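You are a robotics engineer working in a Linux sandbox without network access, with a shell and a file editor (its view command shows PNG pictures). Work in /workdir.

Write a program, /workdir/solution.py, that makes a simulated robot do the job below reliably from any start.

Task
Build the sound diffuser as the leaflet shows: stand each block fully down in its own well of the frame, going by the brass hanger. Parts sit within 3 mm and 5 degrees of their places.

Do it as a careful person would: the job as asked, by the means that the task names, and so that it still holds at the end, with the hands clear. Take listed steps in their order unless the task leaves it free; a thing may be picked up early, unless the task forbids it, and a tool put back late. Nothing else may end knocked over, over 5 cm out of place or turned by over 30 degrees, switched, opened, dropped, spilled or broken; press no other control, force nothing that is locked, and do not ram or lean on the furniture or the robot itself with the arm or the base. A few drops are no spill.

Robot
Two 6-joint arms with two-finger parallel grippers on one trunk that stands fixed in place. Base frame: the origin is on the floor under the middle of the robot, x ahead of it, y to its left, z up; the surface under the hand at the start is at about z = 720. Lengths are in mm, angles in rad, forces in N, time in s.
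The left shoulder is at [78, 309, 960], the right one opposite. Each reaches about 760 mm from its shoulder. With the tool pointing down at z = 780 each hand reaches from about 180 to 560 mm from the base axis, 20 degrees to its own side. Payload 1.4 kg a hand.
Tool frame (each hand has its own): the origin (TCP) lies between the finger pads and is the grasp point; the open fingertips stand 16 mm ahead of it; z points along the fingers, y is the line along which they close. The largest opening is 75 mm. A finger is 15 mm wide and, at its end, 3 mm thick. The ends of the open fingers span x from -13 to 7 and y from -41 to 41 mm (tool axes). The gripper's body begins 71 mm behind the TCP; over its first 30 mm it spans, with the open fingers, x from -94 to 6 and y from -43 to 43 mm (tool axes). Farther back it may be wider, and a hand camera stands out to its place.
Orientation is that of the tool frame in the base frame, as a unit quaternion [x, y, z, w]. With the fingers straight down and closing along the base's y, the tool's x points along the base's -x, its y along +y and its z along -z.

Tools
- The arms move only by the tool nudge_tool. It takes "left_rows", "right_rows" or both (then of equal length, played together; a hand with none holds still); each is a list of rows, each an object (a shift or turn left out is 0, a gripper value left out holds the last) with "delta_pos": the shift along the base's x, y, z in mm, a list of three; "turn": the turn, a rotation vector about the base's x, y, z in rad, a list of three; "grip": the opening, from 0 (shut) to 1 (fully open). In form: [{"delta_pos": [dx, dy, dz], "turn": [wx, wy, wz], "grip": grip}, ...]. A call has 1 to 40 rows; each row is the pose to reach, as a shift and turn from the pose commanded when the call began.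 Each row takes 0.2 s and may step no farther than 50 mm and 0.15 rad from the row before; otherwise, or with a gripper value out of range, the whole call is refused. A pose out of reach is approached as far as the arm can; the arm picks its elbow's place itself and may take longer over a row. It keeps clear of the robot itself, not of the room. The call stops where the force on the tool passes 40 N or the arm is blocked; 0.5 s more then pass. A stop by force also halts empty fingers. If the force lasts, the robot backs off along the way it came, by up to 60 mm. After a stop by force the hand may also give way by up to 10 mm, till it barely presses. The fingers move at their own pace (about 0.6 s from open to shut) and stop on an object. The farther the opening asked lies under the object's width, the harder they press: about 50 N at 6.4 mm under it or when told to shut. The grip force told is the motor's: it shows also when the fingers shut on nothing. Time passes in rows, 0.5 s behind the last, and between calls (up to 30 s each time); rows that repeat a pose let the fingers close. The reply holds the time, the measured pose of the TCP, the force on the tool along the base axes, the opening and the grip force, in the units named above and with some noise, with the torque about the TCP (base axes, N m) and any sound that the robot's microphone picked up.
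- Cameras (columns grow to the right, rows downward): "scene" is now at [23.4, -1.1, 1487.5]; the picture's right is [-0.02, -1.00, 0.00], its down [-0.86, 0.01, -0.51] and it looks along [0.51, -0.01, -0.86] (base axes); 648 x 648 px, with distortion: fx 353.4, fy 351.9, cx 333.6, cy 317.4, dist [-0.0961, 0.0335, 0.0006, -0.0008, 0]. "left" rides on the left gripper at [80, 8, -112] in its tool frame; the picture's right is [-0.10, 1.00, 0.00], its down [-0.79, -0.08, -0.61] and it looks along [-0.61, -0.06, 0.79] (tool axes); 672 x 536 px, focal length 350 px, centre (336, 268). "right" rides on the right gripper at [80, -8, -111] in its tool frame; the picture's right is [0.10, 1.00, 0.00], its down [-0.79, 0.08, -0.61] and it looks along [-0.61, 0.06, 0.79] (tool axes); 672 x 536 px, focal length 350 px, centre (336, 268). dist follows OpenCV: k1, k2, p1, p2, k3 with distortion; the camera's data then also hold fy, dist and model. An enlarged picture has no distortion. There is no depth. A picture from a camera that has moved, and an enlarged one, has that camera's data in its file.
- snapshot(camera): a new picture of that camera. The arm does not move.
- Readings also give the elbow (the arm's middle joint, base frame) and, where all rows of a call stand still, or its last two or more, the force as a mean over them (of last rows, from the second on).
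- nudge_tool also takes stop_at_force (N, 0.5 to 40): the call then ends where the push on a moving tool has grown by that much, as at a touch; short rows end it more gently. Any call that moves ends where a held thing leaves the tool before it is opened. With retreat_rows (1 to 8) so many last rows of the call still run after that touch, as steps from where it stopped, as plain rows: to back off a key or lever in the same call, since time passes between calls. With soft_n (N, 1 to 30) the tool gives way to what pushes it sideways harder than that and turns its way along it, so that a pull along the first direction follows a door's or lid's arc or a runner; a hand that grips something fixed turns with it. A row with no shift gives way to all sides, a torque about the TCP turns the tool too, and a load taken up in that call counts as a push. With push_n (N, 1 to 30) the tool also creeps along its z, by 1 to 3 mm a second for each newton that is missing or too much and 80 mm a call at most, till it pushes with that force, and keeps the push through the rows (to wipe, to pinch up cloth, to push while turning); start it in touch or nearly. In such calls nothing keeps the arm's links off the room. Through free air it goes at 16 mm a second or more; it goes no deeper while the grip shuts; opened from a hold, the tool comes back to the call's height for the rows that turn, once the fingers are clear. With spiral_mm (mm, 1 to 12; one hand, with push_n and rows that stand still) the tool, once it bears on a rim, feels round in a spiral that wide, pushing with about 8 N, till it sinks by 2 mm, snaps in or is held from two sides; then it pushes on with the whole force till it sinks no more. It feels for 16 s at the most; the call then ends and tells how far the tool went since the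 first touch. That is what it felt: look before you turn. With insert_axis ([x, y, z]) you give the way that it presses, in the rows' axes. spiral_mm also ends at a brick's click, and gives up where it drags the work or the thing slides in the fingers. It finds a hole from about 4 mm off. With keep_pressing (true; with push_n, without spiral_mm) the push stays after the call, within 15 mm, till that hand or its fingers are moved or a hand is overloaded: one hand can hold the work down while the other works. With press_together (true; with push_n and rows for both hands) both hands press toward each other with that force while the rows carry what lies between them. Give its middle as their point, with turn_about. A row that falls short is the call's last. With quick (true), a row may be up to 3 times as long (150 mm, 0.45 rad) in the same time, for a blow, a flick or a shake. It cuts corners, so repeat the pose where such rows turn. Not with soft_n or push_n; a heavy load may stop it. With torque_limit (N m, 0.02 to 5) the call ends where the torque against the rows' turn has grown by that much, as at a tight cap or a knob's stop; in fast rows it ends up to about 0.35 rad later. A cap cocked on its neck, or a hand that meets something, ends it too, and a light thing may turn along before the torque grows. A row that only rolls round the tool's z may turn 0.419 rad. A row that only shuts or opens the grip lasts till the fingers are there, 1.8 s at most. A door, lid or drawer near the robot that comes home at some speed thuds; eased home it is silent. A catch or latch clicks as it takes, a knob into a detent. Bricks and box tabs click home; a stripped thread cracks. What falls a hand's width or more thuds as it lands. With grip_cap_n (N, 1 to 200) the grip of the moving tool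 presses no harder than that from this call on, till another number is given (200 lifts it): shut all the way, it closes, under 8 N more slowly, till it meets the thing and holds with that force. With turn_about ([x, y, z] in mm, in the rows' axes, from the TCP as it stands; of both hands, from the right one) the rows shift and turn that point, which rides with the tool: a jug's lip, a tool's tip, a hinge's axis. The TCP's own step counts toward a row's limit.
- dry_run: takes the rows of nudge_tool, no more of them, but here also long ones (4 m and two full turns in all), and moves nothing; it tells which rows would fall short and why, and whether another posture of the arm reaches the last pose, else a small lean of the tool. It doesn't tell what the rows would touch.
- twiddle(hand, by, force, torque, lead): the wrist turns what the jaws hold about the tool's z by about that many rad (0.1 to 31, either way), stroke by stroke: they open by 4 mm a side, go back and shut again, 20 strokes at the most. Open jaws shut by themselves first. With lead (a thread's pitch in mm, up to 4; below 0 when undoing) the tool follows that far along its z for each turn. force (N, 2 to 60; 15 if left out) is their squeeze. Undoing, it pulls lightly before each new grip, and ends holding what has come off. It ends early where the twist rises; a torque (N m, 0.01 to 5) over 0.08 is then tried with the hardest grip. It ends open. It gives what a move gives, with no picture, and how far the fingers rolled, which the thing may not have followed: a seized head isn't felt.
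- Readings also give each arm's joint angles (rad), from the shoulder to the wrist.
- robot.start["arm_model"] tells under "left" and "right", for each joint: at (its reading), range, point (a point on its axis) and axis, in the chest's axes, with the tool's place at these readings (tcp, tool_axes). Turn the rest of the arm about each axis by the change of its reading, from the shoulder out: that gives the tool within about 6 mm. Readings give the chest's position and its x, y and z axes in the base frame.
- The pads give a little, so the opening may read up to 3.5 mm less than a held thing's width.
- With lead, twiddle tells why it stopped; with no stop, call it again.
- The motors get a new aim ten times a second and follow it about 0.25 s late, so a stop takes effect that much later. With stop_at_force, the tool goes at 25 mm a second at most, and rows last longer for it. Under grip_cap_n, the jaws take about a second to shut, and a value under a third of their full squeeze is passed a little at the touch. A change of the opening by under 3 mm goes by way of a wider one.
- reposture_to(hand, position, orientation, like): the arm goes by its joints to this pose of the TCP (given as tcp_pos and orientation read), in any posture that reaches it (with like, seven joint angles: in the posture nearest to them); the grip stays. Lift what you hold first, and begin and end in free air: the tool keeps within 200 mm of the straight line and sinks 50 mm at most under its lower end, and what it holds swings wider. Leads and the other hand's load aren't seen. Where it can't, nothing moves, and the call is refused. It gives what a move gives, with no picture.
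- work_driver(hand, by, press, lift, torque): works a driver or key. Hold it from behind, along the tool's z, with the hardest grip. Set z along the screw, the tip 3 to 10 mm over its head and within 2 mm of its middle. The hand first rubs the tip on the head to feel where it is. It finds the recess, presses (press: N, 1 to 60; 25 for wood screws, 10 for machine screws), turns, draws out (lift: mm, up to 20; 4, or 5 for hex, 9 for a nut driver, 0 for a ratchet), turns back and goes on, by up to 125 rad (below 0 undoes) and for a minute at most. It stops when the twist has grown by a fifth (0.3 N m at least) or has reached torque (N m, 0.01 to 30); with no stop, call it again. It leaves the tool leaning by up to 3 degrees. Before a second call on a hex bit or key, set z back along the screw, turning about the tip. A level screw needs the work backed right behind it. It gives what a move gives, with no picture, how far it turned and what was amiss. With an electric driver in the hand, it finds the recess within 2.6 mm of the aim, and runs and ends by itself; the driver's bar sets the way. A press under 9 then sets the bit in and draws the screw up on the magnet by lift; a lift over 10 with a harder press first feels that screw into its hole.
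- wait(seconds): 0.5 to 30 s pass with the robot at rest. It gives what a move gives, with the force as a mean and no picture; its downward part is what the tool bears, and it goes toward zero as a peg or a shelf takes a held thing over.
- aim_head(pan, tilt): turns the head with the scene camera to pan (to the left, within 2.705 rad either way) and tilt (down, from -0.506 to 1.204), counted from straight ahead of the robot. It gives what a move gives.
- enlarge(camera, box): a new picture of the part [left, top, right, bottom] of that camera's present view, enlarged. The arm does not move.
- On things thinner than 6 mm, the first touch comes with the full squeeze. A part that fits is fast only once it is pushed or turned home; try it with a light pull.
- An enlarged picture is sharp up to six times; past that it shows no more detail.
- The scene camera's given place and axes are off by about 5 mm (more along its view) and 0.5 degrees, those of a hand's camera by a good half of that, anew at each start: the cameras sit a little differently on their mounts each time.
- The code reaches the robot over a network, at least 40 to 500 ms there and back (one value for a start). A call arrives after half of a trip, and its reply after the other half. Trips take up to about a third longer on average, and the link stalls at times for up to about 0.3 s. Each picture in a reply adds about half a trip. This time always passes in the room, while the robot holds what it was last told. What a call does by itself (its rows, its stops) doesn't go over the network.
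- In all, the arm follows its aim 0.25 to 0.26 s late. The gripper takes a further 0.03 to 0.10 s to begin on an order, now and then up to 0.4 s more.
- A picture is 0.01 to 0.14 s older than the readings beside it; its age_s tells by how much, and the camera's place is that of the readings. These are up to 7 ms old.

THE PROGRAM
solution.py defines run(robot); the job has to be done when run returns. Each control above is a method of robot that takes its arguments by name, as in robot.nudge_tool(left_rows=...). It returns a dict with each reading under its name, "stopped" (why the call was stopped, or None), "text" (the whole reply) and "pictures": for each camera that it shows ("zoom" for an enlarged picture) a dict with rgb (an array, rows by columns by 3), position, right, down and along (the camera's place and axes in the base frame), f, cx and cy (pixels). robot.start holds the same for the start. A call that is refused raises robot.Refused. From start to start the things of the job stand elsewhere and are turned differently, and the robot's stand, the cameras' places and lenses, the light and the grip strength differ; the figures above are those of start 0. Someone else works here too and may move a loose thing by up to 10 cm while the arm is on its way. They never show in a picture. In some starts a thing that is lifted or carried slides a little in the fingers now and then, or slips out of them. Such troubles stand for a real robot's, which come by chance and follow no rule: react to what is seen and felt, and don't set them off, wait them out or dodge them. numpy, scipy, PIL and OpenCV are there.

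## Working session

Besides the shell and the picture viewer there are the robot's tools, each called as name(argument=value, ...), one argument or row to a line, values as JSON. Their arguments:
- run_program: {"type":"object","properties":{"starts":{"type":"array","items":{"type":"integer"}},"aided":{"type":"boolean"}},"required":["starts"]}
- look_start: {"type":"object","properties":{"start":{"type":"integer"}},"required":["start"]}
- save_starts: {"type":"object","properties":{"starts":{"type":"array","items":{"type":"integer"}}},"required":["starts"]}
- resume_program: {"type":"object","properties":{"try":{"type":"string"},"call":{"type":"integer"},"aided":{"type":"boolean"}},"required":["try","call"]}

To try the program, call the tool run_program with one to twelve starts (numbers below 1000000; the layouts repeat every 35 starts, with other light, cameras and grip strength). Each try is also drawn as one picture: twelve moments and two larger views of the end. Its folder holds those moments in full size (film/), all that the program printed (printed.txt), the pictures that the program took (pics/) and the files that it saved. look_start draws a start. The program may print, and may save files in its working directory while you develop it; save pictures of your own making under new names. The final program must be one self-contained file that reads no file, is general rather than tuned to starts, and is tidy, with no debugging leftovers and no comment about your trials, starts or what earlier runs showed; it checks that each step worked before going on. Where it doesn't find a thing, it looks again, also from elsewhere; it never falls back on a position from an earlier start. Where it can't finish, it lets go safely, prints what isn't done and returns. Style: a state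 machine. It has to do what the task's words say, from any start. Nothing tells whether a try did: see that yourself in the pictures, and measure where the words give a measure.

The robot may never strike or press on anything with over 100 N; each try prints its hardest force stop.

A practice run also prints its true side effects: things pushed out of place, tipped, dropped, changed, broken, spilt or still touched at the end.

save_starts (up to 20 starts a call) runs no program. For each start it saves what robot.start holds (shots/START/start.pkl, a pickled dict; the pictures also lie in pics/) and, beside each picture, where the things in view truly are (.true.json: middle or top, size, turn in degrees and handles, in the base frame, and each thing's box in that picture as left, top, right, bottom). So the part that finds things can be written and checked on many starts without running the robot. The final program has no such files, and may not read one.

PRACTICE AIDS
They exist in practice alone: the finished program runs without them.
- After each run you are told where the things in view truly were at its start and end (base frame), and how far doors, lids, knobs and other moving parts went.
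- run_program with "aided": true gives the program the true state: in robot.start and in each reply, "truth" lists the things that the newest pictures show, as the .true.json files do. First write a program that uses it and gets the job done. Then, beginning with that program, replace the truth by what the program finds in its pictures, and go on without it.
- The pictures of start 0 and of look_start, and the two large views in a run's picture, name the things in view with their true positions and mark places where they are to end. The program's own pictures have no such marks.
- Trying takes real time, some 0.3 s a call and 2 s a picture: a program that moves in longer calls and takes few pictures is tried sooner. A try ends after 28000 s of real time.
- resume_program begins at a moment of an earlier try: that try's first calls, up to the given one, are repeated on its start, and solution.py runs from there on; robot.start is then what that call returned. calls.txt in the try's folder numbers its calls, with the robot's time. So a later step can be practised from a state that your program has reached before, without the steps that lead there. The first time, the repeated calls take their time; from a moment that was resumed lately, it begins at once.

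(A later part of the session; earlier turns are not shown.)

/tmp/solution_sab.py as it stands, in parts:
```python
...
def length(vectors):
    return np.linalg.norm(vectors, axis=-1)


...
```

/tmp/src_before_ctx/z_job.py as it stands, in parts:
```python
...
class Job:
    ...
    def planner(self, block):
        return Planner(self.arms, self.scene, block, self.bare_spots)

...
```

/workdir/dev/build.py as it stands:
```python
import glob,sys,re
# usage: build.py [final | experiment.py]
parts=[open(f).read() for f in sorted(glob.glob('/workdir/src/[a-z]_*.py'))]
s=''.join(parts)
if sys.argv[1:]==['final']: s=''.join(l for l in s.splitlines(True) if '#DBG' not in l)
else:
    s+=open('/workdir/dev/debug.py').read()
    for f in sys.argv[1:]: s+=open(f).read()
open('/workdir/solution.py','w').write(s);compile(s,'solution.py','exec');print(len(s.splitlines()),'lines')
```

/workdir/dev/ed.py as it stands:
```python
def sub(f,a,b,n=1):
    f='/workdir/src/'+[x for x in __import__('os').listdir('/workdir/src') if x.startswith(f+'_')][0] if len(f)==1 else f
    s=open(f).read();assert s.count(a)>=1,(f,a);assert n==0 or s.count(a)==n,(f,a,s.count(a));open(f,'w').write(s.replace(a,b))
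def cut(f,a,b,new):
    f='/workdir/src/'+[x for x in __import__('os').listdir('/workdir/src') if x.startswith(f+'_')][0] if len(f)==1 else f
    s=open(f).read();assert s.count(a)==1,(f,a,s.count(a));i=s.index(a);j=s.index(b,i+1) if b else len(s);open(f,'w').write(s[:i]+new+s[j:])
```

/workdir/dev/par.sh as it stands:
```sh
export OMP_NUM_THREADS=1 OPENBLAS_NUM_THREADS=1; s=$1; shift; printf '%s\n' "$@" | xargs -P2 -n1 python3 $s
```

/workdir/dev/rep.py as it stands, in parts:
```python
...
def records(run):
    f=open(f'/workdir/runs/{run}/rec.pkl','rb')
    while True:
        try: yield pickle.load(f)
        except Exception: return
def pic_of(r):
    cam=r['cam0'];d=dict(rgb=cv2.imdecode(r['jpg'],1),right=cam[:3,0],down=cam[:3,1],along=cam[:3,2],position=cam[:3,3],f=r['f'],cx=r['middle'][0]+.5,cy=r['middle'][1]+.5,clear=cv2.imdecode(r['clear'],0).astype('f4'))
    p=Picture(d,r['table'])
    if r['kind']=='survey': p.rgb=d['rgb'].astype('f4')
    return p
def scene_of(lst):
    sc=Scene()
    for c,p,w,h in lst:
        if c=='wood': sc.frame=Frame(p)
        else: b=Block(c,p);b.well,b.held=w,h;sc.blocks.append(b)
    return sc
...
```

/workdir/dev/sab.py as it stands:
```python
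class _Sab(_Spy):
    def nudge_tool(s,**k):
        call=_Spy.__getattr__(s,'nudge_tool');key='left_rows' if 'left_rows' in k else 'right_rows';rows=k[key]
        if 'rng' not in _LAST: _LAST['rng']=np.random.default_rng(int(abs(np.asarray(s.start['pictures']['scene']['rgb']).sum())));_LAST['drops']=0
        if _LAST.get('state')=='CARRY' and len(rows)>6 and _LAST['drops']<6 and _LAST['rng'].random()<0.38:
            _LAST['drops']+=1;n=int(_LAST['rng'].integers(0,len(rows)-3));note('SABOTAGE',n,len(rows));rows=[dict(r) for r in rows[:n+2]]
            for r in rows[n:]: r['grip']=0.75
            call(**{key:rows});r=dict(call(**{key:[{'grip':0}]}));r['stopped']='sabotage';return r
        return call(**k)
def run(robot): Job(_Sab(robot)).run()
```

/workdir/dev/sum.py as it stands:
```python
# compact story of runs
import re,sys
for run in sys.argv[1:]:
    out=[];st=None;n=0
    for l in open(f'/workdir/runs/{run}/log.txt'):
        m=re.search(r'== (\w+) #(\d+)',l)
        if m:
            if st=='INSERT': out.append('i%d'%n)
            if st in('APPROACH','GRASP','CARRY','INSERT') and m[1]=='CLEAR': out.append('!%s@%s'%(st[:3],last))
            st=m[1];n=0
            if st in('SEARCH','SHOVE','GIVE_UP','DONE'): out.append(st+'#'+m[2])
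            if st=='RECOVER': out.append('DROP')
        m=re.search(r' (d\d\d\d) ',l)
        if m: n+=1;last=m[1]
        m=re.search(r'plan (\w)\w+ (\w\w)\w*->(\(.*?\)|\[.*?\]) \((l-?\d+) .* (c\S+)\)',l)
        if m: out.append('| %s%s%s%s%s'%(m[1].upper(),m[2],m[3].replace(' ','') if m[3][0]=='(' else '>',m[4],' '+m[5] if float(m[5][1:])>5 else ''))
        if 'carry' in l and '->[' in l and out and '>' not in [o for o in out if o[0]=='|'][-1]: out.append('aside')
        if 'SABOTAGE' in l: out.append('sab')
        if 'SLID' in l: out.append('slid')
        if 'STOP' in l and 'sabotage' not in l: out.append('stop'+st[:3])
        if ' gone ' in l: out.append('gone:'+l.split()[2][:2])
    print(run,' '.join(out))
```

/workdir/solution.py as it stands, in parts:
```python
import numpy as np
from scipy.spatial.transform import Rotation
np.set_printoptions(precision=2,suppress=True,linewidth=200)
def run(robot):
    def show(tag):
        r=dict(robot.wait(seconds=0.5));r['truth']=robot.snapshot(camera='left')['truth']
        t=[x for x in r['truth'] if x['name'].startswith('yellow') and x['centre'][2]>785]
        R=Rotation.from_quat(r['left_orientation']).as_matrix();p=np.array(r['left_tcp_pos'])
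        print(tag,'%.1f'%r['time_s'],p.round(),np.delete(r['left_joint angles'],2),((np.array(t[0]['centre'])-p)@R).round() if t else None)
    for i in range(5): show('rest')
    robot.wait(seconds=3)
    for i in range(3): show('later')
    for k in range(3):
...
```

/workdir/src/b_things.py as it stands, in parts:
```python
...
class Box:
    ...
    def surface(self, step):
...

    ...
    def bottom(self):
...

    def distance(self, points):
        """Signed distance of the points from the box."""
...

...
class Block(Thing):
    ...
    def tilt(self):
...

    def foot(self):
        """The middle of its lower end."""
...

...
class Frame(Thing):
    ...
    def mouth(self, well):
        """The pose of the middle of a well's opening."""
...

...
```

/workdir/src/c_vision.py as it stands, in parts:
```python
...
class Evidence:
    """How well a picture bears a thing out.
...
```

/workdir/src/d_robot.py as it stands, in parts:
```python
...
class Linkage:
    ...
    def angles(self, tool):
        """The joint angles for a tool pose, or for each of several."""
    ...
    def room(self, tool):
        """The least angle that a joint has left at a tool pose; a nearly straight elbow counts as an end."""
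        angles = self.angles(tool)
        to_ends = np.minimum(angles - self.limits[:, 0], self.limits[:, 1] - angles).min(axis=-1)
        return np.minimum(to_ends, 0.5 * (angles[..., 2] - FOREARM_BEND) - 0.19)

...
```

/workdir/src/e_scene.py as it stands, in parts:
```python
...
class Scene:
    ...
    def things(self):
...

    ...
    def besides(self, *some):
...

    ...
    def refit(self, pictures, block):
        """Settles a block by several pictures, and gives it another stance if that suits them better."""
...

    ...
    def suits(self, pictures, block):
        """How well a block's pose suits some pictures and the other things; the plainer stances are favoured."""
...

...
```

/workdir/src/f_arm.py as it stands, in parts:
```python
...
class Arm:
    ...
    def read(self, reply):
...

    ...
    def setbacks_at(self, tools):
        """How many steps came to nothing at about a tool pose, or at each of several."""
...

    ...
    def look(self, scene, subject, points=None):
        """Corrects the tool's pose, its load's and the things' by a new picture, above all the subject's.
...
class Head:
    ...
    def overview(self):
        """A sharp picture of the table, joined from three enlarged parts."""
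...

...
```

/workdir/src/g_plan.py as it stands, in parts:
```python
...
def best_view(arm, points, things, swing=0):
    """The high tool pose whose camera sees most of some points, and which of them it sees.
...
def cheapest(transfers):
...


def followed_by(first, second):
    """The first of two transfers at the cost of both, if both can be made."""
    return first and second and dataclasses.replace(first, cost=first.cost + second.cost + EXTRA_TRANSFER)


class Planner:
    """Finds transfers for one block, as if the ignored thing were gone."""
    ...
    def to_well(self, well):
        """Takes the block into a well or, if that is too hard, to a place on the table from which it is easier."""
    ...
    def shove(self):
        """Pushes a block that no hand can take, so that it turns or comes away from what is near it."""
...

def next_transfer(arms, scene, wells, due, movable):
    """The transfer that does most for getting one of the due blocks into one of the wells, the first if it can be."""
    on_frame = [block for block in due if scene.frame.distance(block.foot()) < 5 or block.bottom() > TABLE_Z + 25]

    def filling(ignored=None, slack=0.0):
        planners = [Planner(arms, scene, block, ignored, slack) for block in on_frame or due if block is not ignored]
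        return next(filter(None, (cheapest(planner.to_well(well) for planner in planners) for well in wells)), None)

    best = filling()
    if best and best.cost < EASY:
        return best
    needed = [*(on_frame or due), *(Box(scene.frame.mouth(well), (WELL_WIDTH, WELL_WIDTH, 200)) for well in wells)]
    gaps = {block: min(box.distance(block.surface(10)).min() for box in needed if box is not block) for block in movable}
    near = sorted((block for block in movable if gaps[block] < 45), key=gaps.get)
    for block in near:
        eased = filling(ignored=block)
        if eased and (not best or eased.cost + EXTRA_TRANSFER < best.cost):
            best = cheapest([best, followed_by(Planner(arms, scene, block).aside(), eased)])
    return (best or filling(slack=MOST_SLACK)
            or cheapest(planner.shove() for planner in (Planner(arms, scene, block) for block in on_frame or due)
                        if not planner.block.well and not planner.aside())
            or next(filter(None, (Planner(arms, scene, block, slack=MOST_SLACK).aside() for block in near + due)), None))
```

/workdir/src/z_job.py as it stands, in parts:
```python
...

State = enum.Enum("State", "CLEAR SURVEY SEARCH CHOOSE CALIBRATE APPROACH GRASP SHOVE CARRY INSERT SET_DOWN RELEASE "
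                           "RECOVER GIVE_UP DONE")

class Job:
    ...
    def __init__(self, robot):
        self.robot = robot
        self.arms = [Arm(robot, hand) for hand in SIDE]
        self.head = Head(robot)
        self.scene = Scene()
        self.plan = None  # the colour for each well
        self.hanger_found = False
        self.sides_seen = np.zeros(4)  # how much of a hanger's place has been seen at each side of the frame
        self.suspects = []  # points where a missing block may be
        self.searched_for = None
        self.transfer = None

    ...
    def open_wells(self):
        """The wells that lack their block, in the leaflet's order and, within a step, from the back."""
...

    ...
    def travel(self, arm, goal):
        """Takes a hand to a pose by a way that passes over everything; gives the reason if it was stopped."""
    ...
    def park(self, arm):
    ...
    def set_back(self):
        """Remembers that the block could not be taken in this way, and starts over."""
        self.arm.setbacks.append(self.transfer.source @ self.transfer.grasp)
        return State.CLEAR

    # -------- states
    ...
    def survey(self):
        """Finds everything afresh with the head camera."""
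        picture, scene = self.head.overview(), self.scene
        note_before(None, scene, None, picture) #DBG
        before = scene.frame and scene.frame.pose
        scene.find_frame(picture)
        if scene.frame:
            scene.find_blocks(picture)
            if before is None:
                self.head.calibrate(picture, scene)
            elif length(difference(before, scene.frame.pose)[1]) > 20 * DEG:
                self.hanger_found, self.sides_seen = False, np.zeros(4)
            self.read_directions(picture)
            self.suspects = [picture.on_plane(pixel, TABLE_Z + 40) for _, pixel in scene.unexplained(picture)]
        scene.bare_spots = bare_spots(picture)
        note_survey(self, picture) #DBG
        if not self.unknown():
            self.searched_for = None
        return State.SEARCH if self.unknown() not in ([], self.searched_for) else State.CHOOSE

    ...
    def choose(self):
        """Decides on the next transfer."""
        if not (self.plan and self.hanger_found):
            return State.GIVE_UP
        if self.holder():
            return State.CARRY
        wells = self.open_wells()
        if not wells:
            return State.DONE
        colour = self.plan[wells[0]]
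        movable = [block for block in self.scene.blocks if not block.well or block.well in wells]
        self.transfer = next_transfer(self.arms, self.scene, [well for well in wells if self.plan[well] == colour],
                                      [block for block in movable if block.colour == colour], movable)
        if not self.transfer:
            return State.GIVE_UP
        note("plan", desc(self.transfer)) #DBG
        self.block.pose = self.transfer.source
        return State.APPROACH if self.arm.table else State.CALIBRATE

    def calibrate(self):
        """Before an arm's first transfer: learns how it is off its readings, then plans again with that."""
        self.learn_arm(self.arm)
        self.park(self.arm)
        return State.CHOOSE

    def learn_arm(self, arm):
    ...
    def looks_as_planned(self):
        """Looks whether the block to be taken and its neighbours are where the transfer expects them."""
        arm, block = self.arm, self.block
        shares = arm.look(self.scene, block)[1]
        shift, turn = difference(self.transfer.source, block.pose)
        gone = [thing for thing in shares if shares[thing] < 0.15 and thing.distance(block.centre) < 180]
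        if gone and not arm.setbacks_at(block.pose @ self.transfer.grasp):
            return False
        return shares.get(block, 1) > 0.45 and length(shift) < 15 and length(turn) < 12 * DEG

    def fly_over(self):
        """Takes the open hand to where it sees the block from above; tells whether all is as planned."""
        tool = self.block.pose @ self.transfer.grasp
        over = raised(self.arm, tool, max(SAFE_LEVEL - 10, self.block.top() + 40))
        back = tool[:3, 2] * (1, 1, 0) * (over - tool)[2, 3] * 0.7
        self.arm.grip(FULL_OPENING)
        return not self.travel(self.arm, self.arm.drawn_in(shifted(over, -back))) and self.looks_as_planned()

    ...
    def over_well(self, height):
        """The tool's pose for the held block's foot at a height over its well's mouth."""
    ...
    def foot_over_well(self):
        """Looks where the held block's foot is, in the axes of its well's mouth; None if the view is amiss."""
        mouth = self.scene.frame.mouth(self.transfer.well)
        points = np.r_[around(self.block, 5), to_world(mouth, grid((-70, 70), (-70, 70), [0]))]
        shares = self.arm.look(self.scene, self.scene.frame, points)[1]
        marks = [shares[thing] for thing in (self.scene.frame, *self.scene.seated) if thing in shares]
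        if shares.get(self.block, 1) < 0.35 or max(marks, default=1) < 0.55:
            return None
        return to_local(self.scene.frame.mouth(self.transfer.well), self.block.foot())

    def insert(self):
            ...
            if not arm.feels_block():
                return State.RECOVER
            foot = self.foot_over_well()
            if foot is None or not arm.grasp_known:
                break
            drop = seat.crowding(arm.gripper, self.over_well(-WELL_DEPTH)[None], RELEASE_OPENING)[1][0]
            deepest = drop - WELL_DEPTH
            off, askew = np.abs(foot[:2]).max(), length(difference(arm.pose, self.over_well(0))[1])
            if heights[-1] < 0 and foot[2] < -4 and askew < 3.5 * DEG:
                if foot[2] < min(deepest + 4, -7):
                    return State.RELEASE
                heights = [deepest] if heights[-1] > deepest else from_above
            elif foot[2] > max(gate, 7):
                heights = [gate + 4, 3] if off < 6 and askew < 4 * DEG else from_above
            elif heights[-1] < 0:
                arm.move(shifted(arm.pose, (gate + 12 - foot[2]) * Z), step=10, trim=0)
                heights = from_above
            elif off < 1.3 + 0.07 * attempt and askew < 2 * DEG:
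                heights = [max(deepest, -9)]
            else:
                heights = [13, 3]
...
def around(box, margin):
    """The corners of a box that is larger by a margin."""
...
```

```bash
cd /workdir && cat > /tmp/e.py <<'E'
exec(open('dev/ed.py').read())
sub('d','0.5 * (angles[..., 2] - FOREARM_BEND) - 0.19','0.6 * (angles[..., 2] - FOREARM_BEND) - 0.23')
cut('g','def next_transfer(',None,'''def next_transfer(arms, scene, wells, due, movable):
    """The transfer that does most for getting one of the due blocks into one of the wells, the first if it can be."""
    on_frame = [block for block in movable if block.bottom() > TABLE_Z + TRAY_RIM + 3]
    due = [block for block in due if block in on_frame] or due

    def filling(ignored=None, slack=0.0):
        planners = [Planner(arms, scene, block, ignored, slack) for block in due if block is not ignored]
        return first_of(cheapest(planner.to_well(well) for planner in planners) for well in wells)

    def aside(block, slack=0.0):
        return Planner(arms, scene, block, slack=slack).aside()

    best = cheapest(aside(block) for block in on_frame if block not in due) or filling()
    if best and best.cost < EASY:
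        return best
    needed = [*due, *(Box(scene.frame.mouth(well), (WELL_WIDTH, WELL_WIDTH, 200)) for well in wells)]
    gaps = {block: min(box.distance(block.surface(10)).min() for box in needed if box is not block) for block in movable}
    near = sorted((block for block in movable if gaps[block] < 45), key=gaps.get)
    for block in near:
        eased = filling(ignored=block)
        if eased and (not best or eased.cost + EXTRA_TRANSFER < best.cost):
            best = cheapest([best, followed_by(aside(block), eased)])
    return (best or filling(slack=MOST_SLACK)
            or cheapest(Planner(arms, scene, block).shove() for block in due if not block.well and not aside(block))
            or first_of(aside(block, MOST_SLACK) for block in near + due)
            or cheapest(Planner(arms, scene, block).shove() for block in near if not block.well))
''')
sub('g','''def followed_by(''','''def first_of(transfers):
    return next(filter(None, transfers), None)


def followed_by(''')
sub('z','''"CLEAR SURVEY SEARCH CHOOSE CALIBRATE APPROACH GRASP SHOVE CARRY INSERT SET_DOWN RELEASE "
                           "RECOVER GIVE_UP DONE"''','''"CLEAR SURVEY SEARCH CHOOSE INSPECT CALIBRATE APPROACH GRASP SHOVE CARRY INSERT SET_DOWN "
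                           "RELEASE RECOVER GIVE_UP DONE"''')
sub('z','''        self.plan = None  # the''','''        self.overview = None
        self.plan = None  # the''')
sub('z','''        picture, scene = self.head.overview(), self.scene
''','''        self.overview = self.head.overview()
        picture, scene = self.overview, self.scene
''')
sub('z','''        wells = self.open_wells()
        if not wells:
            return State.DONE
''','''        if any(block.doubtful for block in self.scene.loose):
            return State.INSPECT
        wells = self.open_wells()
        if not wells:
            return State.DONE
''')
sub('z','''    def calibrate(self):
''','''    def inspect(self):
        """Settles the pose of a fallen or puzzling block by adding a hand camera's view to the head's."""
        block = next(block for block in self.scene.loose if block.doubtful)
        block.doubtful = False
        views = {arm: best_view(arm, block.surface(20), self.scene.besides(block)) for arm in self.arms}
        arm = max(views, key=lambda arm: views[arm][1].mean() - length(block.centre - arm.linkage.base) / 1000)
        self.learn_arm(arm)
        self.travel(arm, views[arm][0])
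        arm.look(self.scene, self.scene.frame)
        self.scene.refit([arm.look(self.scene, self.scene.frame, around(block, 60))[0], self.overview], block)
        self.park(arm)
        return State.CHOOSE

    def calibrate(self):
''')
sub('z','''        self.arm.setbacks.append(self.transfer.source @ self.transfer.grasp)
''','''        self.arm.setbacks.append(self.transfer.source @ self.transfer.grasp)
        self.block.doubtful = True
''')
cut('z','''        gone = [thing for thing in shares''','    def fly_over','''        gone = [thing for thing in shares if shares[thing] < 0.15 and thing.distance(block.centre) < 180]
        if (gone or shares.get(block, 1) < 0.7) and not arm.setbacks_at(block.pose @ self.transfer.grasp):
            return False
        return shares.get(block, 1) > 0.45 and length(shift) < 15 and length(turn) < 12 * DEG

''')
sub('z','''        if shares.get(self.block, 1) < 0.35 or max(marks, default=1) < 0.55:''','''        least = 0.3 if self.arm.setbacks_at(self.over_well(-WELL_DEPTH)) else 0.55
        if shares.get(self.block, 1) < 0.35 or max(marks, default=1) < least:''')
sub('z','''            if heights[-1] < 0 and foot[2] < -4 and askew < 3.5 * DEG:
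                if foot[2] < min(deepest + 4, -7):
                    return State.RELEASE
                heights = [deepest] if heights[-1] > deepest else from_above
''','''            entered, pressed = heights[-1] < 0 and foot[2] < -3 and askew < 3.5 * DEG, heights[-1] < deepest
            if entered and foot[2] < (-5 if pressed else min(deepest + 4, -7)):
                return State.RELEASE
            if entered and not pressed:
                heights = [min(deepest, heights[-1] - 4)]
''')
E
python3 /tmp/e.py
cat runs/01[12]*/log.txt | awk '/==/{s=$3} s=="APPROACH" && / d[0-9]+ s/{for(i=1;i<=NF;i++) if($i ~ /^\*/) print int(substr($i,4)/10)*10}' | sort -n | uniq -c | tr '\n' ';'
cat > dev/r3.py <<'E'
# joint refit of the subject: run:survey:look
exec(open('/workdir/dev/rep.py').read())
run,a,b=sys.argv[1].split(':');R={r['n']:r for r in records(run) if r['kind']!='move'};s,l=R[int(a)],R[int(b)]
ph=pic_of(s);ph.pose=s['cam'];p=pic_of(l);p.pose=l['cam'];sc=scene_of(l['after']);bl=sc.things[l['subject']]
t0=time.time();s0=sc.suits([p,ph],bl);sc.refit([p,ph],bl)
x=min([x for x in l['truth'] if x['name'].startswith(bl.colour)],key=lambda x:length(x['centre']-bl.centre))
print(sys.argv[1],'%.0fs %.2f>%.2f'%(time.time()-t0,s0,sc.suits([p,ph],bl)),bl.centre-x['centre'],round(bl.tilt()/DEG),x['tilt'],[round(Evidence(q,bl,sc.things).share,2) for q in (p,ph)])
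E
bash dev/par.sh dev/r3.py 012_start11:62:63 012_start17:145:146 012_start11:30:34 012_start8:81:82 012_start12:86:87 | sed 's/np.float64//g'
```

```text
      4 0;      1 10;      2 20;     56 30;     10 40;      9 50;      7 60;     25 70;     82 80;    358 90;    457 100;012_start11:62:63 2s 0.22>0.86 [ 1.87 -2.1   1.41] 11 9 [(1.0), (0.99)]
012_start11:30:34 3s 0.87>0.95 [ 3.08 -2.18  0.29] 0 0 [(1.0), (1.0)]
012_start17:145:146 8s 0.24>0.86 [-7.02  0.29  0.66] 19 19 [(1.0), (0.95)]
012_start8:81:82 6s 0.41>0.84 [0.06 1.39 0.47] 90 90 [(0.94), (1.0)]
012_start12:86:87 12s -0.04>0.85 [ 6.    0.24 -0.5 ] 33 149 [(0.97), (0.95)]
```

```bash
cd /workdir && grep -n "SEARCH" dev/sum.py | head -3; python3 dev/build.py dev/sab.py && python3 -c "import ast;ast.parse(open('solution.py').read())"
```

```text
11:            if st in('SEARCH','SHOVE','GIVE_UP','DONE'): out.append(st+'#'+m[2])
2190 lines
```

run_program(
  starts=[35,36,37,38,39,42,44,16,43,46,52,53],
  aided=true,
)

```text
start 35: the program ran to its end; ended at 891 s after 488 calls; force stops 0; side effects: none; picture: runs/015_start35/film.png
truly, at the start (base frame, mm): diffuser frame middle [498.0, -127.0, 738.0], turned -89.0 degrees; red diffuser block middle [588.0, 78.0, 775.0], turned 44.0 degrees; yellow diffuser block middle [446.0, 238.0, 750.0], turned -30.0 degrees; blue diffuser block middle [537.0, 235.0, 760.0], turned 94.0 degrees; brown diffuser block middle [452.0, 114.0, 745.0], turned 167.0 degrees; blue diffuser block middle [527.0, -349.0, 765.0], turned -88.0 degrees; yellow diffuser block middle [342.0, -272.0, 750.0], turned -10.0 degrees; yellow diffuser block middle [516.0, 58.0, 755.0], turned -90.0 degrees; red diffuser block middle [501.0, -277.0, 775.0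], turned 100.0 degrees; brown diffuser block middle [451.0, -352.0, 745.0], turned -88.0 degrees; square block tray middle [488.0, -312.0, 726.0], turned -88.0 degrees; orange t-shirt middle [648.0, 372.0, 755.0], its own corners (two of the hem, then the upper outer ends) [[653.0, 452.0, 722.0], [671.0, 377.0, 721.0], [550.0, 355.0, 721.0], [721.0, 432.0, 723.0]], the middle of its top edge [596.0, 280.0, 722.0], 17% lying open; long block tray middle [516.0, 96.0, 726.0], turned -90.0 degrees
truly, at the end (base frame, mm): diffuser frame middle [498.0, -127.0, 738.0], turned -89.0 degrees; red diffuser block middle [462.0, -128.0, 788.0], turned 91.0 degrees; yellow diffuser block middle [460.0, -77.0, 768.0], turned 1.0 degrees; blue diffuser block middle [512.0, -127.0, 778.0], turned 91.0 degrees; brown diffuser block middle [462.0, -178.0, 758.0], turned 1.0 degrees; blue diffuser block middle [563.0, -176.0, 778.0], turned 1.0 degrees; yellow diffuser block middle [562.0, -126.0, 768.0], turned 1.0 degrees; yellow diffuser block middle [512.0, -177.0, 768.0], turned -89.0 degrees; red diffuser block middle [561.0, -76.0, 788.0], turned 91.0 degrees; brown diffuser block middle [511.0, -77.0, 758.0], turned -89.0 degrees; square block tray middle [488.0, -312.0, 726.0], turned -88.0 degrees; orange t-shirt middle [648.0, 372.0, 755.0], its own corners (two of the hem, then the upper outer ends) [[653.0, 452.0, 722.0], [671.0, 377.0, 721.0], [550.0, 355.0, 721.0], [721.0, 432.0, 723.0]], the middle of its top edge [596.0, 280.0, 722.0], 17% lying open

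start 36: the program ran to its end; ended at 772 s after 471 calls; force stops 0; side effects: none; picture: runs/015_start36/film.png
truly, at the start (base frame, mm): diffuser frame middle [521.0, -101.0, 738.0], turned -77.0 degrees; red diffuser block middle [625.0, 222.0, 770.0], turned 126.0 degrees; yellow diffuser block middle [355.0, 140.0, 750.0], turned -34.0 degrees; blue diffuser block middle [441.0, 237.0, 760.0], turned 131.0 degrees; brown diffuser block middle [428.0, 93.0, 745.0], turned -3.0 degrees; blue diffuser block middle [546.0, -344.0, 765.0], turned -82.0 degrees; yellow diffuser block middle [348.0, -227.0, 750.0], turned 24.0 degrees; yellow diffuser block middle [516.0, 58.0, 755.0], turned -90.0 degrees; red diffuser block middle [489.0, -276.0, 775.0], turned 12.0 degrees; brown diffuser block middle [343.0, -390.0, 740.0], turned 81.0 degrees; square block tray middle [504.0, -312.0, 726.0], turned -82.0 degrees; long block tray middle [516.0, 96.0, 726.0], turned -90.0 degrees; orange t-shirt middle [648.0, 372.0, 755.0], its own corners (two of the hem, then the upper outer ends) [[653.0, 452.0, 722.0], [671.0, 377.0, 721.0], [550.0, 355.0, 721.0], [721.0, 432.0, 723.0]], the middle of its top edge [596.0, 280.0, 722.0], 17% lying open
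truly, at the end (base frame, mm): diffuser frame middle [521.0, -101.0, 738.0], turned -77.0 degrees; red diffuser block middle [486.0, -109.0, 788.0], turned 13.0 degrees; yellow diffuser block middle [583.0, -87.0, 768.0], turned -77.0 degrees; blue diffuser block middle [534.0, -97.0, 778.0], turned 103.0 degrees; brown diffuser block middle [497.0, -158.0, 758.0], turned -168.0 degrees; blue diffuser block middle [594.0, -135.0, 778.0], turned -77.0 degrees; yellow diffuser block middle [474.0, -60.0, 768.0], turned 103.0 degrees; yellow diffuser block middle [545.0, -147.0, 768.0], turned -77.0 degrees; red diffuser block middle [573.0, -38.0, 788.0], turned 12.0 degrees; brown diffuser block middle [523.0, -49.0, 758.0], turned 103.0 degrees; square block tray middle [504.0, -312.0, 726.0], turned -82.0 degrees; orange t-shirt middle [648.0, 372.0, 755.0], its own corners (two of the hem, then the upper outer ends) [[653.0, 452.0, 722.0], [671.0, 377.0, 721.0], [550.0, 355.0, 721.0], [721.0, 432.0, 723.0]], the middle of its top edge [596.0, 280.0, 722.0], 17% lying open

start 37: the program did not end by itself; ended at 194 s after 105 calls; force stops 0; side effects: none; picture: runs/015_start37/film.png
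truly, at the start (base frame, mm): diffuser frame middle [500.0, -143.0, 738.0], turned -89.0 degrees; red diffuser block middle [583.0, 29.0, 775.0], turned 12.0 degrees; yellow diffuser block middle [348.0, 143.0, 750.0], turned -133.0 degrees; blue diffuser block middle [554.0, 148.0, 760.0], turned 12.0 degrees; brown diffuser block middle [347.0, 47.0, 740.0], turned 172.0 degrees; blue diffuser block middle [522.0, -393.0, 765.0], turned -89.0 degrees; yellow diffuser block middle [444.0, -318.0, 755.0], turned -89.0 degrees; yellow diffuser block middle [486.0, 8.0, 755.0], turned 134.0 degrees; red diffuser block middle [520.0, -317.0, 775.0], turned -89.0 degrees; brown diffuser block middle [354.0, -445.0, 740.0], turned 112.0 degrees; square block tray middle [483.0, -356.0, 726.0], turned -89.0 degrees; orange t-shirt middle [648.0, 322.0, 755.0], its own corners (two of the hem, then the upper outer ends) [[653.0, 402.0, 722.0], [671.0, 327.0, 721.0], [550.0, 305.0, 721.0], [721.0, 382.0, 723.0]], the middle of its top edge [596.0, 230.0, 722.0], 17% lying open; long block tray middle [516.0, 46.0, 726.0], turned -90.0 degrees
truly, at the end (base frame, mm): diffuser frame middle [500.0, -143.0, 738.0], turned -89.0 degrees; red diffuser block middle [583.0, 29.0, 775.0], turned 12.0 degrees; yellow diffuser block middle [348.0, 143.0, 750.0], turned -133.0 degrees; blue diffuser block middle [554.0, 148.0, 760.0], turned 12.0 degrees; brown diffuser block middle [483.0, 28.0, 747.0], turned 23.0 degrees; blue diffuser block middle [522.0, -393.0, 765.0], turned -89.0 degrees; yellow diffuser block middle [444.0, -318.0, 755.0], turned -89.0 degrees; yellow diffuser block middle [356.0, -107.0, 742.0], turned 150.0 degrees; red diffuser block middle [520.0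, -317.0, 775.0], turned -89.0 degrees; brown diffuser block middle [512.0, -93.0, 758.0], turned -179.0 degrees; long block tray middle [516.0, 46.0, 726.0], turned -90.0 degrees; orange t-shirt middle [648.0, 322.0, 755.0], its own corners (two of the hem, then the upper outer ends) [[653.0, 402.0, 722.0], [671.0, 327.0, 721.0], [550.0, 305.0, 721.0], [721.0, 382.0, 723.0]], the middle of its top edge [596.0, 230.0, 722.0], 17% lying open; square block tray middle [483.0, -356.0, 726.0], turned -89.0 degrees; blue patch plug middle [801.0, 149.0, 732.0], turned 0.0 degrees; diffuser leaflet middle [765.0, -159.0, 853.0], turned -91.0 degrees; blue patch plug middle [839.0, 149.0, 732.0], turned 0.0 degrees

start 38: the program ran to its end; ended at 792 s after 484 calls; force stops 0; side effects: none; picture: runs/015_start38/film.png
truly, at the start (base frame, mm): diffuser frame middle [594.0, -49.0, 738.0], turned -173.0 degrees; red diffuser block middle [634.0, 126.0, 775.0], turned -64.0 degrees; yellow diffuser block middle [489.0, 184.0, 755.0], turned -90.0 degrees; blue diffuser block middle [566.0, 184.0, 765.0], turned -90.0 degrees; brown diffuser block middle [458.0, 25.0, 740.0], turned 0.0 degrees; blue diffuser block middle [578.0, -430.0, 760.0], turned 143.0 degrees; yellow diffuser block middle [492.0, -216.0, 755.0], turned -90.0 degrees; yellow diffuser block middle [566.0, 108.0, 755.0], turned -90.0 degrees; red diffuser block middle [568.0, -216.0, 775.0], turned -90.0 degrees; brown diffuser block middle [379.0, -286.0, 740.0], turned 174.0 degrees; square block tray middle [530.0, -254.0, 726.0], turned -90.0 degrees; orange t-shirt middle [698.0, 422.0, 755.0], its own corners (two of the hem, then the upper outer ends) [[703.0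, 502.0, 722.0], [721.0, 427.0, 721.0], [600.0, 405.0, 721.0], [771.0, 482.0, 723.0]], the middle of its top edge [646.0, 330.0, 722.0], 17% lying open
truly, at the end (base frame, mm): diffuser frame middle [594.0, -49.0, 738.0], turned -173.0 degrees; red diffuser block middle [590.0, -14.0, 788.0], turned -84.0 degrees; yellow diffuser block middle [602.0, -113.0, 768.0], turned -173.0 degrees; blue diffuser block middle [552.0, -119.0, 778.0], turned -83.0 degrees; brown diffuser block middle [541.0, -20.0, 758.0], turned 7.0 degrees; blue diffuser block middle [596.0, -64.0, 778.0], turned -173.0 degrees; yellow diffuser block middle [640.0, -8.0, 768.0], turned -83.0 degrees; yellow diffuser block middle [546.0, -70.0, 768.0], turned -174.0 degrees; red diffuser block middle [652.0, -108.0, 788.0], turned -83.0 degrees; brown diffuser block middle [646.0, -58.0, 758.0], turned -173.0 degrees; orange t-shirt middle [698.0, 422.0, 755.0], its own corners (two of the hem, then the upper outer ends) [[703.0, 502.0, 722.0], [721.0, 427.0, 721.0], [600.0, 405.0, 721.0], [771.0, 482.0, 723.0]], the middle of its top edge [646.0, 330.0, 722.0], 17% lying open

start 39: the program ran to its end; ended at 792 s after 498 calls; force stops 0; side effects: none; picture: runs/015_start39/film.png
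truly, at the start (base frame, mm): diffuser frame middle [568.0, -37.0, 738.0], turned -86.0 degrees; red diffuser block middle [642.0, 164.0, 775.0], turned -88.0 degrees; yellow diffuser block middle [398.0, 192.0, 750.0], turned 96.0 degrees; blue diffuser block middle [554.0, 201.0, 765.0], turned -65.0 degrees; brown diffuser block middle [489.0, 121.0, 745.0], turned -88.0 degrees; blue diffuser block middle [605.0, -447.0, 760.0], turned 113.0 degrees; yellow diffuser block middle [492.0, -216.0, 755.0], turned -90.0 degrees; yellow diffuser block middle [554.0, 121.0, 755.0], turned 177.0 degrees; red diffuser block middle [568.0, -216.0, 775.0], turned -90.0 degrees; brown diffuser block middle [349.0, -287.0, 740.0], turned -43.0 degrees; square block tray middle [530.0, -254.0, 726.0], turned -90.0 degrees; long block tray middle [565.0, 162.0, 726.0], turned -88.0 degrees
truly, at the end (base frame, mm): diffuser frame middle [569.0, -37.0, 738.0], turned -86.0 degrees; red diffuser block middle [629.0, 17.0, 788.0], turned -86.0 degrees; yellow diffuser block middle [529.0, 10.0, 768.0], turned 95.0 degrees; blue diffuser block middle [583.0, -36.0, 778.0], turned -176.0 degrees; brown diffuser block middle [580.0, 14.0, 758.0], turned -86.0 degrees; blue diffuser block middle [636.0, -83.0, 778.0], turned 94.0 degrees; yellow diffuser block middle [633.0, -33.0, 768.0], turned -86.0 degrees; yellow diffuser block middle [586.0, -86.0, 768.0], turned 94.0 degrees; red diffuser block middle [532.0, -39.0, 788.0], turned -86.0 degrees; brown diffuser block middle [535.0, -90.0, 758.0], turned 4.0 degrees; orange t-shirt middle [698.0, 422.0, 755.0], its own corners (two of the hem, then the upper outer ends) [[703.0, 502.0, 722.0], [721.0, 427.0, 721.0],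 [600.0, 405.0, 721.0], [771.0, 482.0, 723.0]], the middle of its top edge [646.0, 330.0, 722.0], 17% lying open

start 42: the program ran to its end; ended at 813 s after 444 calls; force stops 0; side effects: none; picture: runs/015_start42/film.png
truly, at the start (base frame, mm): diffuser frame middle [531.0, -113.0, 738.0], turned -85.0 degrees; red diffuser block middle [593.0, 96.0, 775.0], turned -90.0 degrees; yellow diffuser block middle [469.0, 228.0, 750.0], turned -171.0 degrees; blue diffuser block middle [516.0, 134.0, 765.0], turned -90.0 degrees; brown diffuser block middle [362.0, 96.0, 740.0], turned 91.0 degrees; blue diffuser block middle [519.0, -347.0, 765.0], turned -92.0 degrees; yellow diffuser block middle [332.0, -242.0, 750.0], turned -88.0 degrees; yellow diffuser block middle [516.0, 58.0, 755.0], turned -90.0 degrees; red diffuser block middle [522.0, -271.0, 775.0], turned -92.0 degrees; brown diffuser block middle [452.0, -311.0, 745.0], turned 161.0 degrees; long block tray middle [516.0, 96.0, 726.0], turned -90.0 degrees; square block tray middle [482.0, -308.0, 726.0], turned -92.0 degrees
truly, at the end (base frame, mm): diffuser frame middle [531.0, -113.0, 738.0], turned -85.0 degrees; red diffuser block middle [496.0, -116.0, 788.0], turned 94.0 degrees; yellow diffuser block middle [549.0, -163.0, 768.0], turned 95.0 degrees; blue diffuser block middle [599.0, -158.0, 778.0], turned -85.0 degrees; brown diffuser block middle [542.0, -62.0, 758.0], turned 95.0 degrees; blue diffuser block middle [545.0, -112.0, 778.0], turned -85.0 degrees; yellow diffuser block middle [596.0, -108.0, 768.0], turned -85.0 degrees; yellow diffuser block middle [492.0, -66.0, 768.0], turned -85.0 degrees; red diffuser block middle [591.0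, -58.0, 788.0], turned -85.0 degrees; brown diffuser block middle [499.0, -166.0, 758.0], turned -175.0 degrees; square block tray middle [483.0, -308.0, 726.0], turned -92.0 degrees; orange t-shirt middle [648.0, 372.0, 755.0], its own corners (two of the hem, then the upper outer ends) [[653.0, 452.0, 722.0], [671.0, 377.0, 721.0], [550.0, 355.0, 721.0], [721.0, 432.0, 723.0]], the middle of its top edge [596.0, 280.0, 722.0], 17% lying open

start 44: the program ran to its end; ended at 704 s after 426 calls; force stops 0; side effects: none; picture: runs/015_start44/film.png
truly, at the start (base frame, mm): diffuser frame middle [537.0, -53.0, 738.0], turned -90.0 degrees; red diffuser block middle [579.0, 109.0, 775.0], turned 81.0 degrees; yellow diffuser block middle [385.0, 266.0, 750.0], turned 155.0 degrees; blue diffuser block middle [542.0, 299.0, 760.0], turned 154.0 degrees; brown diffuser block middle [435.0, 146.0, 745.0], turned 175.0 degrees; blue diffuser block middle [518.0, -292.0, 765.0], turned -90.0 degrees; yellow diffuser block middle [327.0, -207.0, 750.0], turned -20.0 degrees; yellow diffuser block middle [516.0, 108.0, 755.0], turned -90.0 degrees; red diffuser block middle [487.0, -220.0, 775.0], turned -178.0 degrees; brown diffuser block middle [448.0, -286.0, 745.0], turned -105.0 degrees; square block tray middle [480.0, -254.0, 726.0], turned -90.0 degrees; long block tray middle [516.0, 146.0, 726.0], turned -90.0 degrees
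truly, at the end (base frame, mm): diffuser frame middle [537.0, -53.0, 738.0], turned -90.0 degrees; red diffuser block middle [579.0, 109.0, 775.0], turned 81.0 degrees; yellow diffuser block middle [551.0, -104.0, 768.0], turned 90.0 degrees; blue diffuser block middle [542.0, 299.0, 760.0], turned 154.0 degrees; brown diffuser block middle [551.0, -3.0, 758.0], turned 179.0 degrees; blue diffuser block middle [518.0, -292.0, 765.0], turned -90.0 degrees; yellow diffuser block middle [493.0, 5.0, 780.0], turned -173.0 degrees; yellow diffuser block middle [601.0, -54.0, 768.0], turned 90.0 degrees; red diffuser block middle [285.0, -33.0, 770.0], turned -140.0 degrees; brown diffuser block middle [501.0, -104.0, 758.0], turned -90.0 degrees; orange t-shirt middle [648.0, 422.0, 755.0], its own corners (two of the hem, then the upper outer ends) [[653.0, 502.0, 722.0], [671.0, 427.0, 721.0], [550.0, 405.0, 721.0], [721.0, 482.0, 723.0]], the middle of its top edge [596.0, 330.0, 722.0], 17% lying open; square block tray middle [480.0, -254.0, 726.0], turned -90.0 degrees
Not done: these blocks are not fully down in their wells: yellow, blue, blue, red, red

start 16: the program did not end by itself; ended at 26 s after 14 calls; force stops 0; side effects: none; picture: runs/015_start16/film.png
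truly, at the start (base frame, mm): diffuser frame middle [559.0, -89.0, 738.0], turned -91.0 degrees; red diffuser block middle [653.0, 115.0, 775.0], turned -85.0 degrees; yellow diffuser block middle [405.0, 160.0, 750.0], turned -11.0 degrees; blue diffuser block middle [573.0, 147.0, 765.0], turned -85.0 degrees; brown diffuser block middle [395.0, 51.0, 740.0], turned -177.0 degrees; blue diffuser block middle [548.0, -424.0, 760.0], turned 84.0 degrees; yellow diffuser block middle [384.0, -230.0, 750.0], turned 81.0 degrees; yellow diffuser block middle [579.0, 71.0, 755.0], turned -85.0 degrees; brown diffuser block middle [376.0, -367.0, 740.0], turned 146.0 degrees; square block tray middle [539.0, -302.0, 726.0], turned -91.0 degrees
truly, at the end (base frame, mm): diffuser frame middle [559.0, -89.0, 738.0], turned -91.0 degrees; red diffuser block middle [653.0, 115.0, 775.0], turned -85.0 degrees; yellow diffuser block middle [405.0, 160.0, 750.0], turned -11.0 degrees; blue diffuser block middle [573.0, 147.0, 765.0], turned -85.0 degrees; brown diffuser block middle [395.0, 51.0, 740.0], turned -177.0 degrees; blue diffuser block middle [548.0, -424.0, 760.0], turned 84.0 degrees; yellow diffuser block middle [384.0, -230.0, 750.0], turned 81.0 degrees; yellow diffuser block middle [579.0, 71.0, 755.0], turned -85.0 degrees; red diffuser block middle [550.0, -315.0, 775.0], turned -53.0 degrees; brown diffuser block middle [376.0, -367.0, 740.0], turned 146.0 degrees; square block tray middle [539.0, -302.0, 726.0], turned -91.0 degrees; long block tray middle [576.0, 109.0, 726.0], turned -85.0 degrees; white patch plug middle [766.0, -384.0, 732.0], turned -90.0 degrees; white patch plug middle [766.0, -422.0, 732.0], turned -90.0 degrees

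start 43: the program ran to its end; ended at 704 s after 444 calls; force stops 0; side effects: none; picture: runs/015_start43/film.png
truly, at the start (base frame, mm): diffuser frame middle [541.0, -94.0, 738.0], turned -178.0 degrees; red diffuser block middle [593.0, 96.0, 775.0], turned -90.0 degrees; yellow diffuser block middle [439.0, 134.0, 755.0], turned -90.0 degrees; blue diffuser block middle [516.0, 134.0, 765.0], turned -90.0 degrees; brown diffuser block middle [340.0, 66.0, 740.0], turned 116.0 degrees; blue diffuser block middle [545.0, -348.0, 765.0], turned 0.0 degrees; yellow diffuser block middle [332.0, -221.0, 750.0], turned 155.0 degrees; yellow diffuser block middle [516.0, 58.0, 755.0], turned -90.0 degrees; red diffuser block middle [477.0, -274.0, 775.0], turned 152.0 degrees; brown diffuser block middle [359.0, -407.0, 740.0], turned 96.0 degrees; square block tray middle [494.0, -308.0, 726.0], turned -85.0 degrees; white patch plug middle [716.0, -384.0, 732.0], turned -90.0 degrees; white patch plug middle [716.0, -422.0, 732.0], turned -90.0 degrees; diffuser leaflet middle [762.0, -113.0, 853.0], turned -88.0 degrees; orange t-shirt middle [648.0, 372.0, 755.0], its own corners (two of the hem, then the upper outer ends) [[653.0, 452.0, 722.0], [671.0, 377.0, 721.0], [550.0, 355.0, 721.0], [721.0, 432.0, 723.0]], the middle of its top edge [596.0, 280.0, 722.0], 17% lying open
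truly, at the end (base frame, mm): diffuser frame middle [541.0, -94.0, 738.0], turned -178.0 degrees; red diffuser block middle [539.0, -58.0, 788.0], turned -178.0 degrees; yellow diffuser block middle [544.0, -158.0, 768.0], turned -87.0 degrees; blue diffuser block middle [494.0, -160.0, 778.0], turned -178.0 degrees; brown diffuser block middle [490.0, -60.0, 758.0], turned 92.0 degrees; blue diffuser block middle [542.0, -109.0, 778.0], turned 2.0 degrees; yellow diffuser block middle [590.0, -56.0, 768.0], turned 92.0 degrees; yellow diffuser block middle [491.0, -110.0, 768.0], turned -87.0 degrees; red diffuser block middle [594.0, -157.0, 788.0], turned -178.0 degrees; brown diffuser block middle [592.0, -107.0, 758.0], turned 92.0 degrees; square block tray middle [494.0, -308.0, 726.0], turned -85.0 degrees; orange t-shirt middle [648.0, 372.0, 755.0], its own corners (two of the hem, then the upper outer ends) [[653.0, 452.0, 722.0], [671.0, 377.0, 721.0], [550.0, 355.0, 721.0], [721.0, 432.0, 723.0]], the middle of its top edge [596.0, 280.0, 722.0], 17% lying open

start 46: the program ran to its end; ended at 847 s after 459 calls; force stops 0; side effects: none; picture: runs/015_start46/film.png
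truly, at the start (base frame, mm): diffuser frame middle [494.0, -65.0, 738.0], turned -96.0 degrees; red diffuser block middle [598.0, 187.0, 775.0], turned 76.0 degrees; yellow diffuser block middle [341.0, 158.0, 750.0], turned -158.0 degrees; blue diffuser block middle [516.0, 184.0, 765.0], turned -90.0 degrees; brown diffuser block middle [439.0, 108.0, 745.0], turned -90.0 degrees; blue diffuser block middle [562.0, -408.0, 760.0], turned 117.0 degrees; yellow diffuser block middle [442.0, -216.0, 755.0], turned -90.0 degrees; yellow diffuser block middle [516.0, 108.0, 755.0], turned -90.0 degrees; red diffuser block middle [510.0, -229.0, 775.0], turned -7.0 degrees; brown diffuser block middle [340.0, -294.0, 740.0], turned -103.0 degrees; square block tray middle [480.0, -254.0, 726.0], turned -90.0 degrees; orange t-shirt middle [648.0, 422.0, 755.0], its own corners (two of the hem, then the upper outer ends) [[653.0, 502.0, 722.0], [671.0, 427.0, 721.0], [550.0, 405.0, 721.0], [721.0, 482.0, 723.0]], the middle of its top edge [596.0, 330.0, 722.0], 17% lying open; long block tray middle [516.0, 146.0, 726.0], turned -90.0 degrees
truly, at the end (base frame, mm): diffuser frame middle [494.0, -65.0, 738.0], turned -96.0 degrees; red diffuser block middle [458.0, -62.0, 788.0], turned 84.0 degrees; yellow diffuser block middle [503.0, -117.0, 768.0], turned 174.0 degrees; blue diffuser block middle [509.0, -67.0, 778.0], turned -96.0 degrees; brown diffuser block middle [514.0, -17.0, 758.0], turned -97.0 degrees; blue diffuser block middle [552.0, -123.0, 778.0], turned 84.0 degrees; yellow diffuser block middle [558.0, -72.0, 768.0], turned 174.0 degrees; yellow diffuser block middle [463.0, -11.0, 768.0], turned -6.0 degrees; red diffuser block middle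 [563.0, -23.0, 788.0], turned -6.0 degrees; brown diffuser block middle [452.0, -111.0, 758.0], turned 84.0 degrees; orange t-shirt middle [648.0, 422.0, 755.0], its own corners (two of the hem, then the upper outer ends) [[653.0, 502.0, 722.0], [671.0, 427.0, 721.0], [550.0, 405.0, 721.0], [721.0, 482.0, 723.0]], the middle of its top edge [596.0, 330.0, 722.0], 17% lying open; square block tray middle [480.0, -254.0, 726.0], turned -90.0 degrees

start 52: the program ran to its end; ended at 982 s after 503 calls; force stops 0; side effects: none; picture: runs/015_start52/film.png
truly, at the start (base frame, mm): diffuser frame middle [605.0, -111.0, 738.0], turned 90.0 degrees; red diffuser block middle [618.0, 58.0, 775.0], turned -154.0 degrees; yellow diffuser block middle [393.0, 128.0, 750.0], turned -40.0 degrees; blue diffuser block middle [566.0, 134.0, 765.0], turned -90.0 degrees; brown diffuser block middle [431.0, -124.0, 740.0], turned -6.0 degrees; blue diffuser block middle [544.0, -419.0, 760.0], turned 1.0 degrees; yellow diffuser block middle [406.0, -268.0, 750.0], turned 105.0 degrees; yellow diffuser block middle [524.0, 65.0, 755.0], turned -119.0 degrees; red diffuser block middle [550.0, -342.0, 775.0], turned -85.0 degrees; brown diffuser block middle [480.0, -409.0, 740.0], turned -80.0 degrees; orange t-shirt middle [698.0, 372.0, 755.0], its own corners (two of the hem, then the upper outer ends) [[703.0, 452.0, 722.0], [721.0, 377.0, 721.0], [600.0, 355.0, 721.0], [771.0, 432.0, 723.0]], the middle of its top edge [646.0, 280.0, 722.0], 17% lying open
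truly, at the end (base frame, mm): diffuser frame middle [605.0, -111.0, 738.0], turned 90.0 degrees; red diffuser block middle [541.0, -160.0, 788.0], turned 90.0 degrees; yellow diffuser block middle [641.0, -162.0, 768.0], turned -91.0 degrees; blue diffuser block middle [541.0, -61.0, 778.0], turned -90.0 degrees; brown diffuser block middle [590.0, -161.0, 758.0], turned 0.0 degrees; blue diffuser block middle [590.0, -111.0, 778.0], turned 90.0 degrees; yellow diffuser block middle [540.0, -110.0, 768.0], turned -91.0 degrees; yellow diffuser block middle [592.0, -61.0, 768.0], turned 179.0 degrees; red diffuser block middle [642.0, -111.0, 788.0], turned -90.0 degrees; brown diffuser block middle [642.0, -62.0, 758.0], turned -90.0 degrees; square block tray middle [530.0, -304.0, 726.0], turned -90.0 degrees; orange t-shirt middle [698.0, 372.0, 755.0], its own corners (two of the hem, then the upper outer ends) [[703.0, 452.0, 722.0], [721.0, 377.0, 721.0], [600.0, 355.0, 721.0], [771.0, 432.0, 723.0]], the middle of its top edge [646.0, 280.0, 722.0], 17% lying open

start 53: the program did not end by itself; ended at 72 s after 47 calls; force stops 0; side effects: none; picture: runs/015_start53/film.png
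truly, at the start (base frame, mm): diffuser frame middle [588.0, -35.0, 738.0], turned -89.0 degrees; red diffuser block middle [643.0, 146.0, 775.0], turned -90.0 degrees; yellow diffuser block middle [374.0, 238.0, 750.0], turned 151.0 degrees; blue diffuser block middle [566.0, 184.0, 765.0], turned -90.0 degrees; brown diffuser block middle [406.0, 151.0, 740.0], turned -159.0 degrees; blue diffuser block middle [568.0, -292.0, 765.0], turned -90.0 degrees; yellow diffuser block middle [402.0, -232.0, 750.0], turned -151.0 degrees; yellow diffuser block middle [566.0, 108.0, 755.0], turned -90.0 degrees; red diffuser block middle [524.0, -225.0, 775.0], turned -168.0 degrees; brown diffuser block middle [492.0, -292.0, 745.0], turned -90.0 degrees; square block tray middle [530.0, -254.0, 726.0], turned -90.0 degrees
truly, at the end (base frame, mm): diffuser frame middle [588.0, -35.0, 738.0], turned -89.0 degrees; red diffuser block middle [643.0, 146.0, 775.0], turned -90.0 degrees; yellow diffuser block middle [374.0, 238.0, 750.0], turned 151.0 degrees; blue diffuser block middle [566.0, 184.0, 765.0], turned -90.0 degrees; brown diffuser block middle [601.0, 16.0, 758.0], turned -179.0 degrees; blue diffuser block middle [568.0, -292.0, 765.0], turned -90.0 degrees; yellow diffuser block middle [402.0, -232.0, 750.0], turned -151.0 degrees; yellow diffuser block middle [566.0, 108.0, 755.0], turned -90.0 degrees; red diffuser block middle [524.0, -225.0, 775.0], turned -168.0 degrees; brown diffuser block middle [492.0, -292.0, 745.0], turned -90.0 degrees; orange t-shirt middle [698.0, 422.0, 755.0], its own corners (two of the hem, then the upper outer ends) [[703.0, 502.0, 722.0], [721.0, 427.0, 721.0], [600.0, 405.0, 721.0], [771.0, 482.0, 723.0]], the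 middle of its top edge [646.0, 330.0, 722.0], 17% lying open
```

```bash
cd /workdir; sed -i "s/st in('SEARCH',/st in('INSPECT','SEARCH',/" dev/sum.py; for s in 37 16 53; do echo "-- $s"; tail -3 runs/015_start$s/log.txt | cut -c1-160; tail -2 runs/015_start$s/calls.txt; tail -5 runs/015_start$s/printed.txt; done; ls -la --time-style=full-iso runs/015_start16 runs/015_start16/pics | tail -32 | awk '{print $5,$7,$9}' | tr '\n' ';'; free -g; ls -ld --time-style=full-iso runs/015* | awk '{print $7,$9}' | cut -c1-8,19- | tr '\n' ';'
```

```text
-- 37
 187 == CHOOSE #102
 187 == INSPECT #102
 192 d032 s1.2 *wo98 ye99 br82 bl76 re99 re99 bl95 ye100 br95 in [-1.0 -1.2 0.3]
104 192.4 s snapshot
105 193.4 s enlarge
-- 16
   8 == CALIBRATE #7
  20 d002 s1.6 *wo98 br88 ye98 br100 re100 bl95 in [-4.7 1.5 1.5]
  25 d003 s2.0 *wo98 br100 ye100 ye100 ye92 bl96 re100 re96 bl100 in [-0.8 -1.6 -2.6]
13 24.9 s snapshot
14 25.5 s snapshot
-- 53
  70 == CHOOSE #46
  70 plan right brown->(-1, -1) (l30 d5.0 x-9.0 dr0 c4.4)
  70 == CALIBRATE #46
46 70.1 s enlarge
47 72.2 s nudge_tool
927 04:07:15.953807627 log.txt;4096 04:07:14.534602398 pics;0 04:06:14.134202958 printed.txt;715076 04:07:15.953807627 rec.pkl;110157 04:06:13.585888273 solution.py;  ;  ;  ;4096 04:07:14.534602398 .;4096 04:07:44.614897740 ..;194 00:00:00.000000000 000_left.json;475017 00:00:00.000000000 000_left.png;194 00:00:00.000000000 000_right.json;501713 00:00:00.000000000 000_right.png;271 00:00:00.000000000 000_scene.json;554958 00:00:00.000000000 000_scene.png;273 00:00:00.000000000 002_scene.json;519775 00:00:00.000000000 002_scene.png;194 00:00:00.000000000 006_zoom.json;496086 00:00:00.000000000 006_zoom.png;195 00:00:00.000000000 007_zoom.json;527577 00:00:00.000000000 007_zoom.png;195 00:00:00.000000000 008_zoom.json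;501708 00:00:00.000000000 008_zoom.png;197 00:00:00.000000000 013_right.json;528982 00:00:00.000000000 013_right.png;196 00:00:00.000000000 014_right.json;533032 00:00:00.000000000 014_right.png;197 00:00:00.000000000 016_right.json;540962 00:00:00.000000000 016_right.png;197 00:00:00.000000000 018_right.json;541893 00:00:00.000000000 018_right.png;               total        used        free      shared  buff/cache   available
Mem:               3           0           3           0           0           3
Swap:              0           0           0
04:07:44 runs/015_start16;04:31:41 runs/015_start35;04:29:56 runs/015_start36;04:11:23 runs/015_start37;04:31:32 runs/015_start38;04:30:46 runs/015_start39;04:29:54 runs/015_start42;04:27:43 runs/015_start43;04:29:14 runs/015_start44;04:31:02 runs/015_start46;04:34:30 runs/015_start52;04:09:15 runs/015_start53;
```

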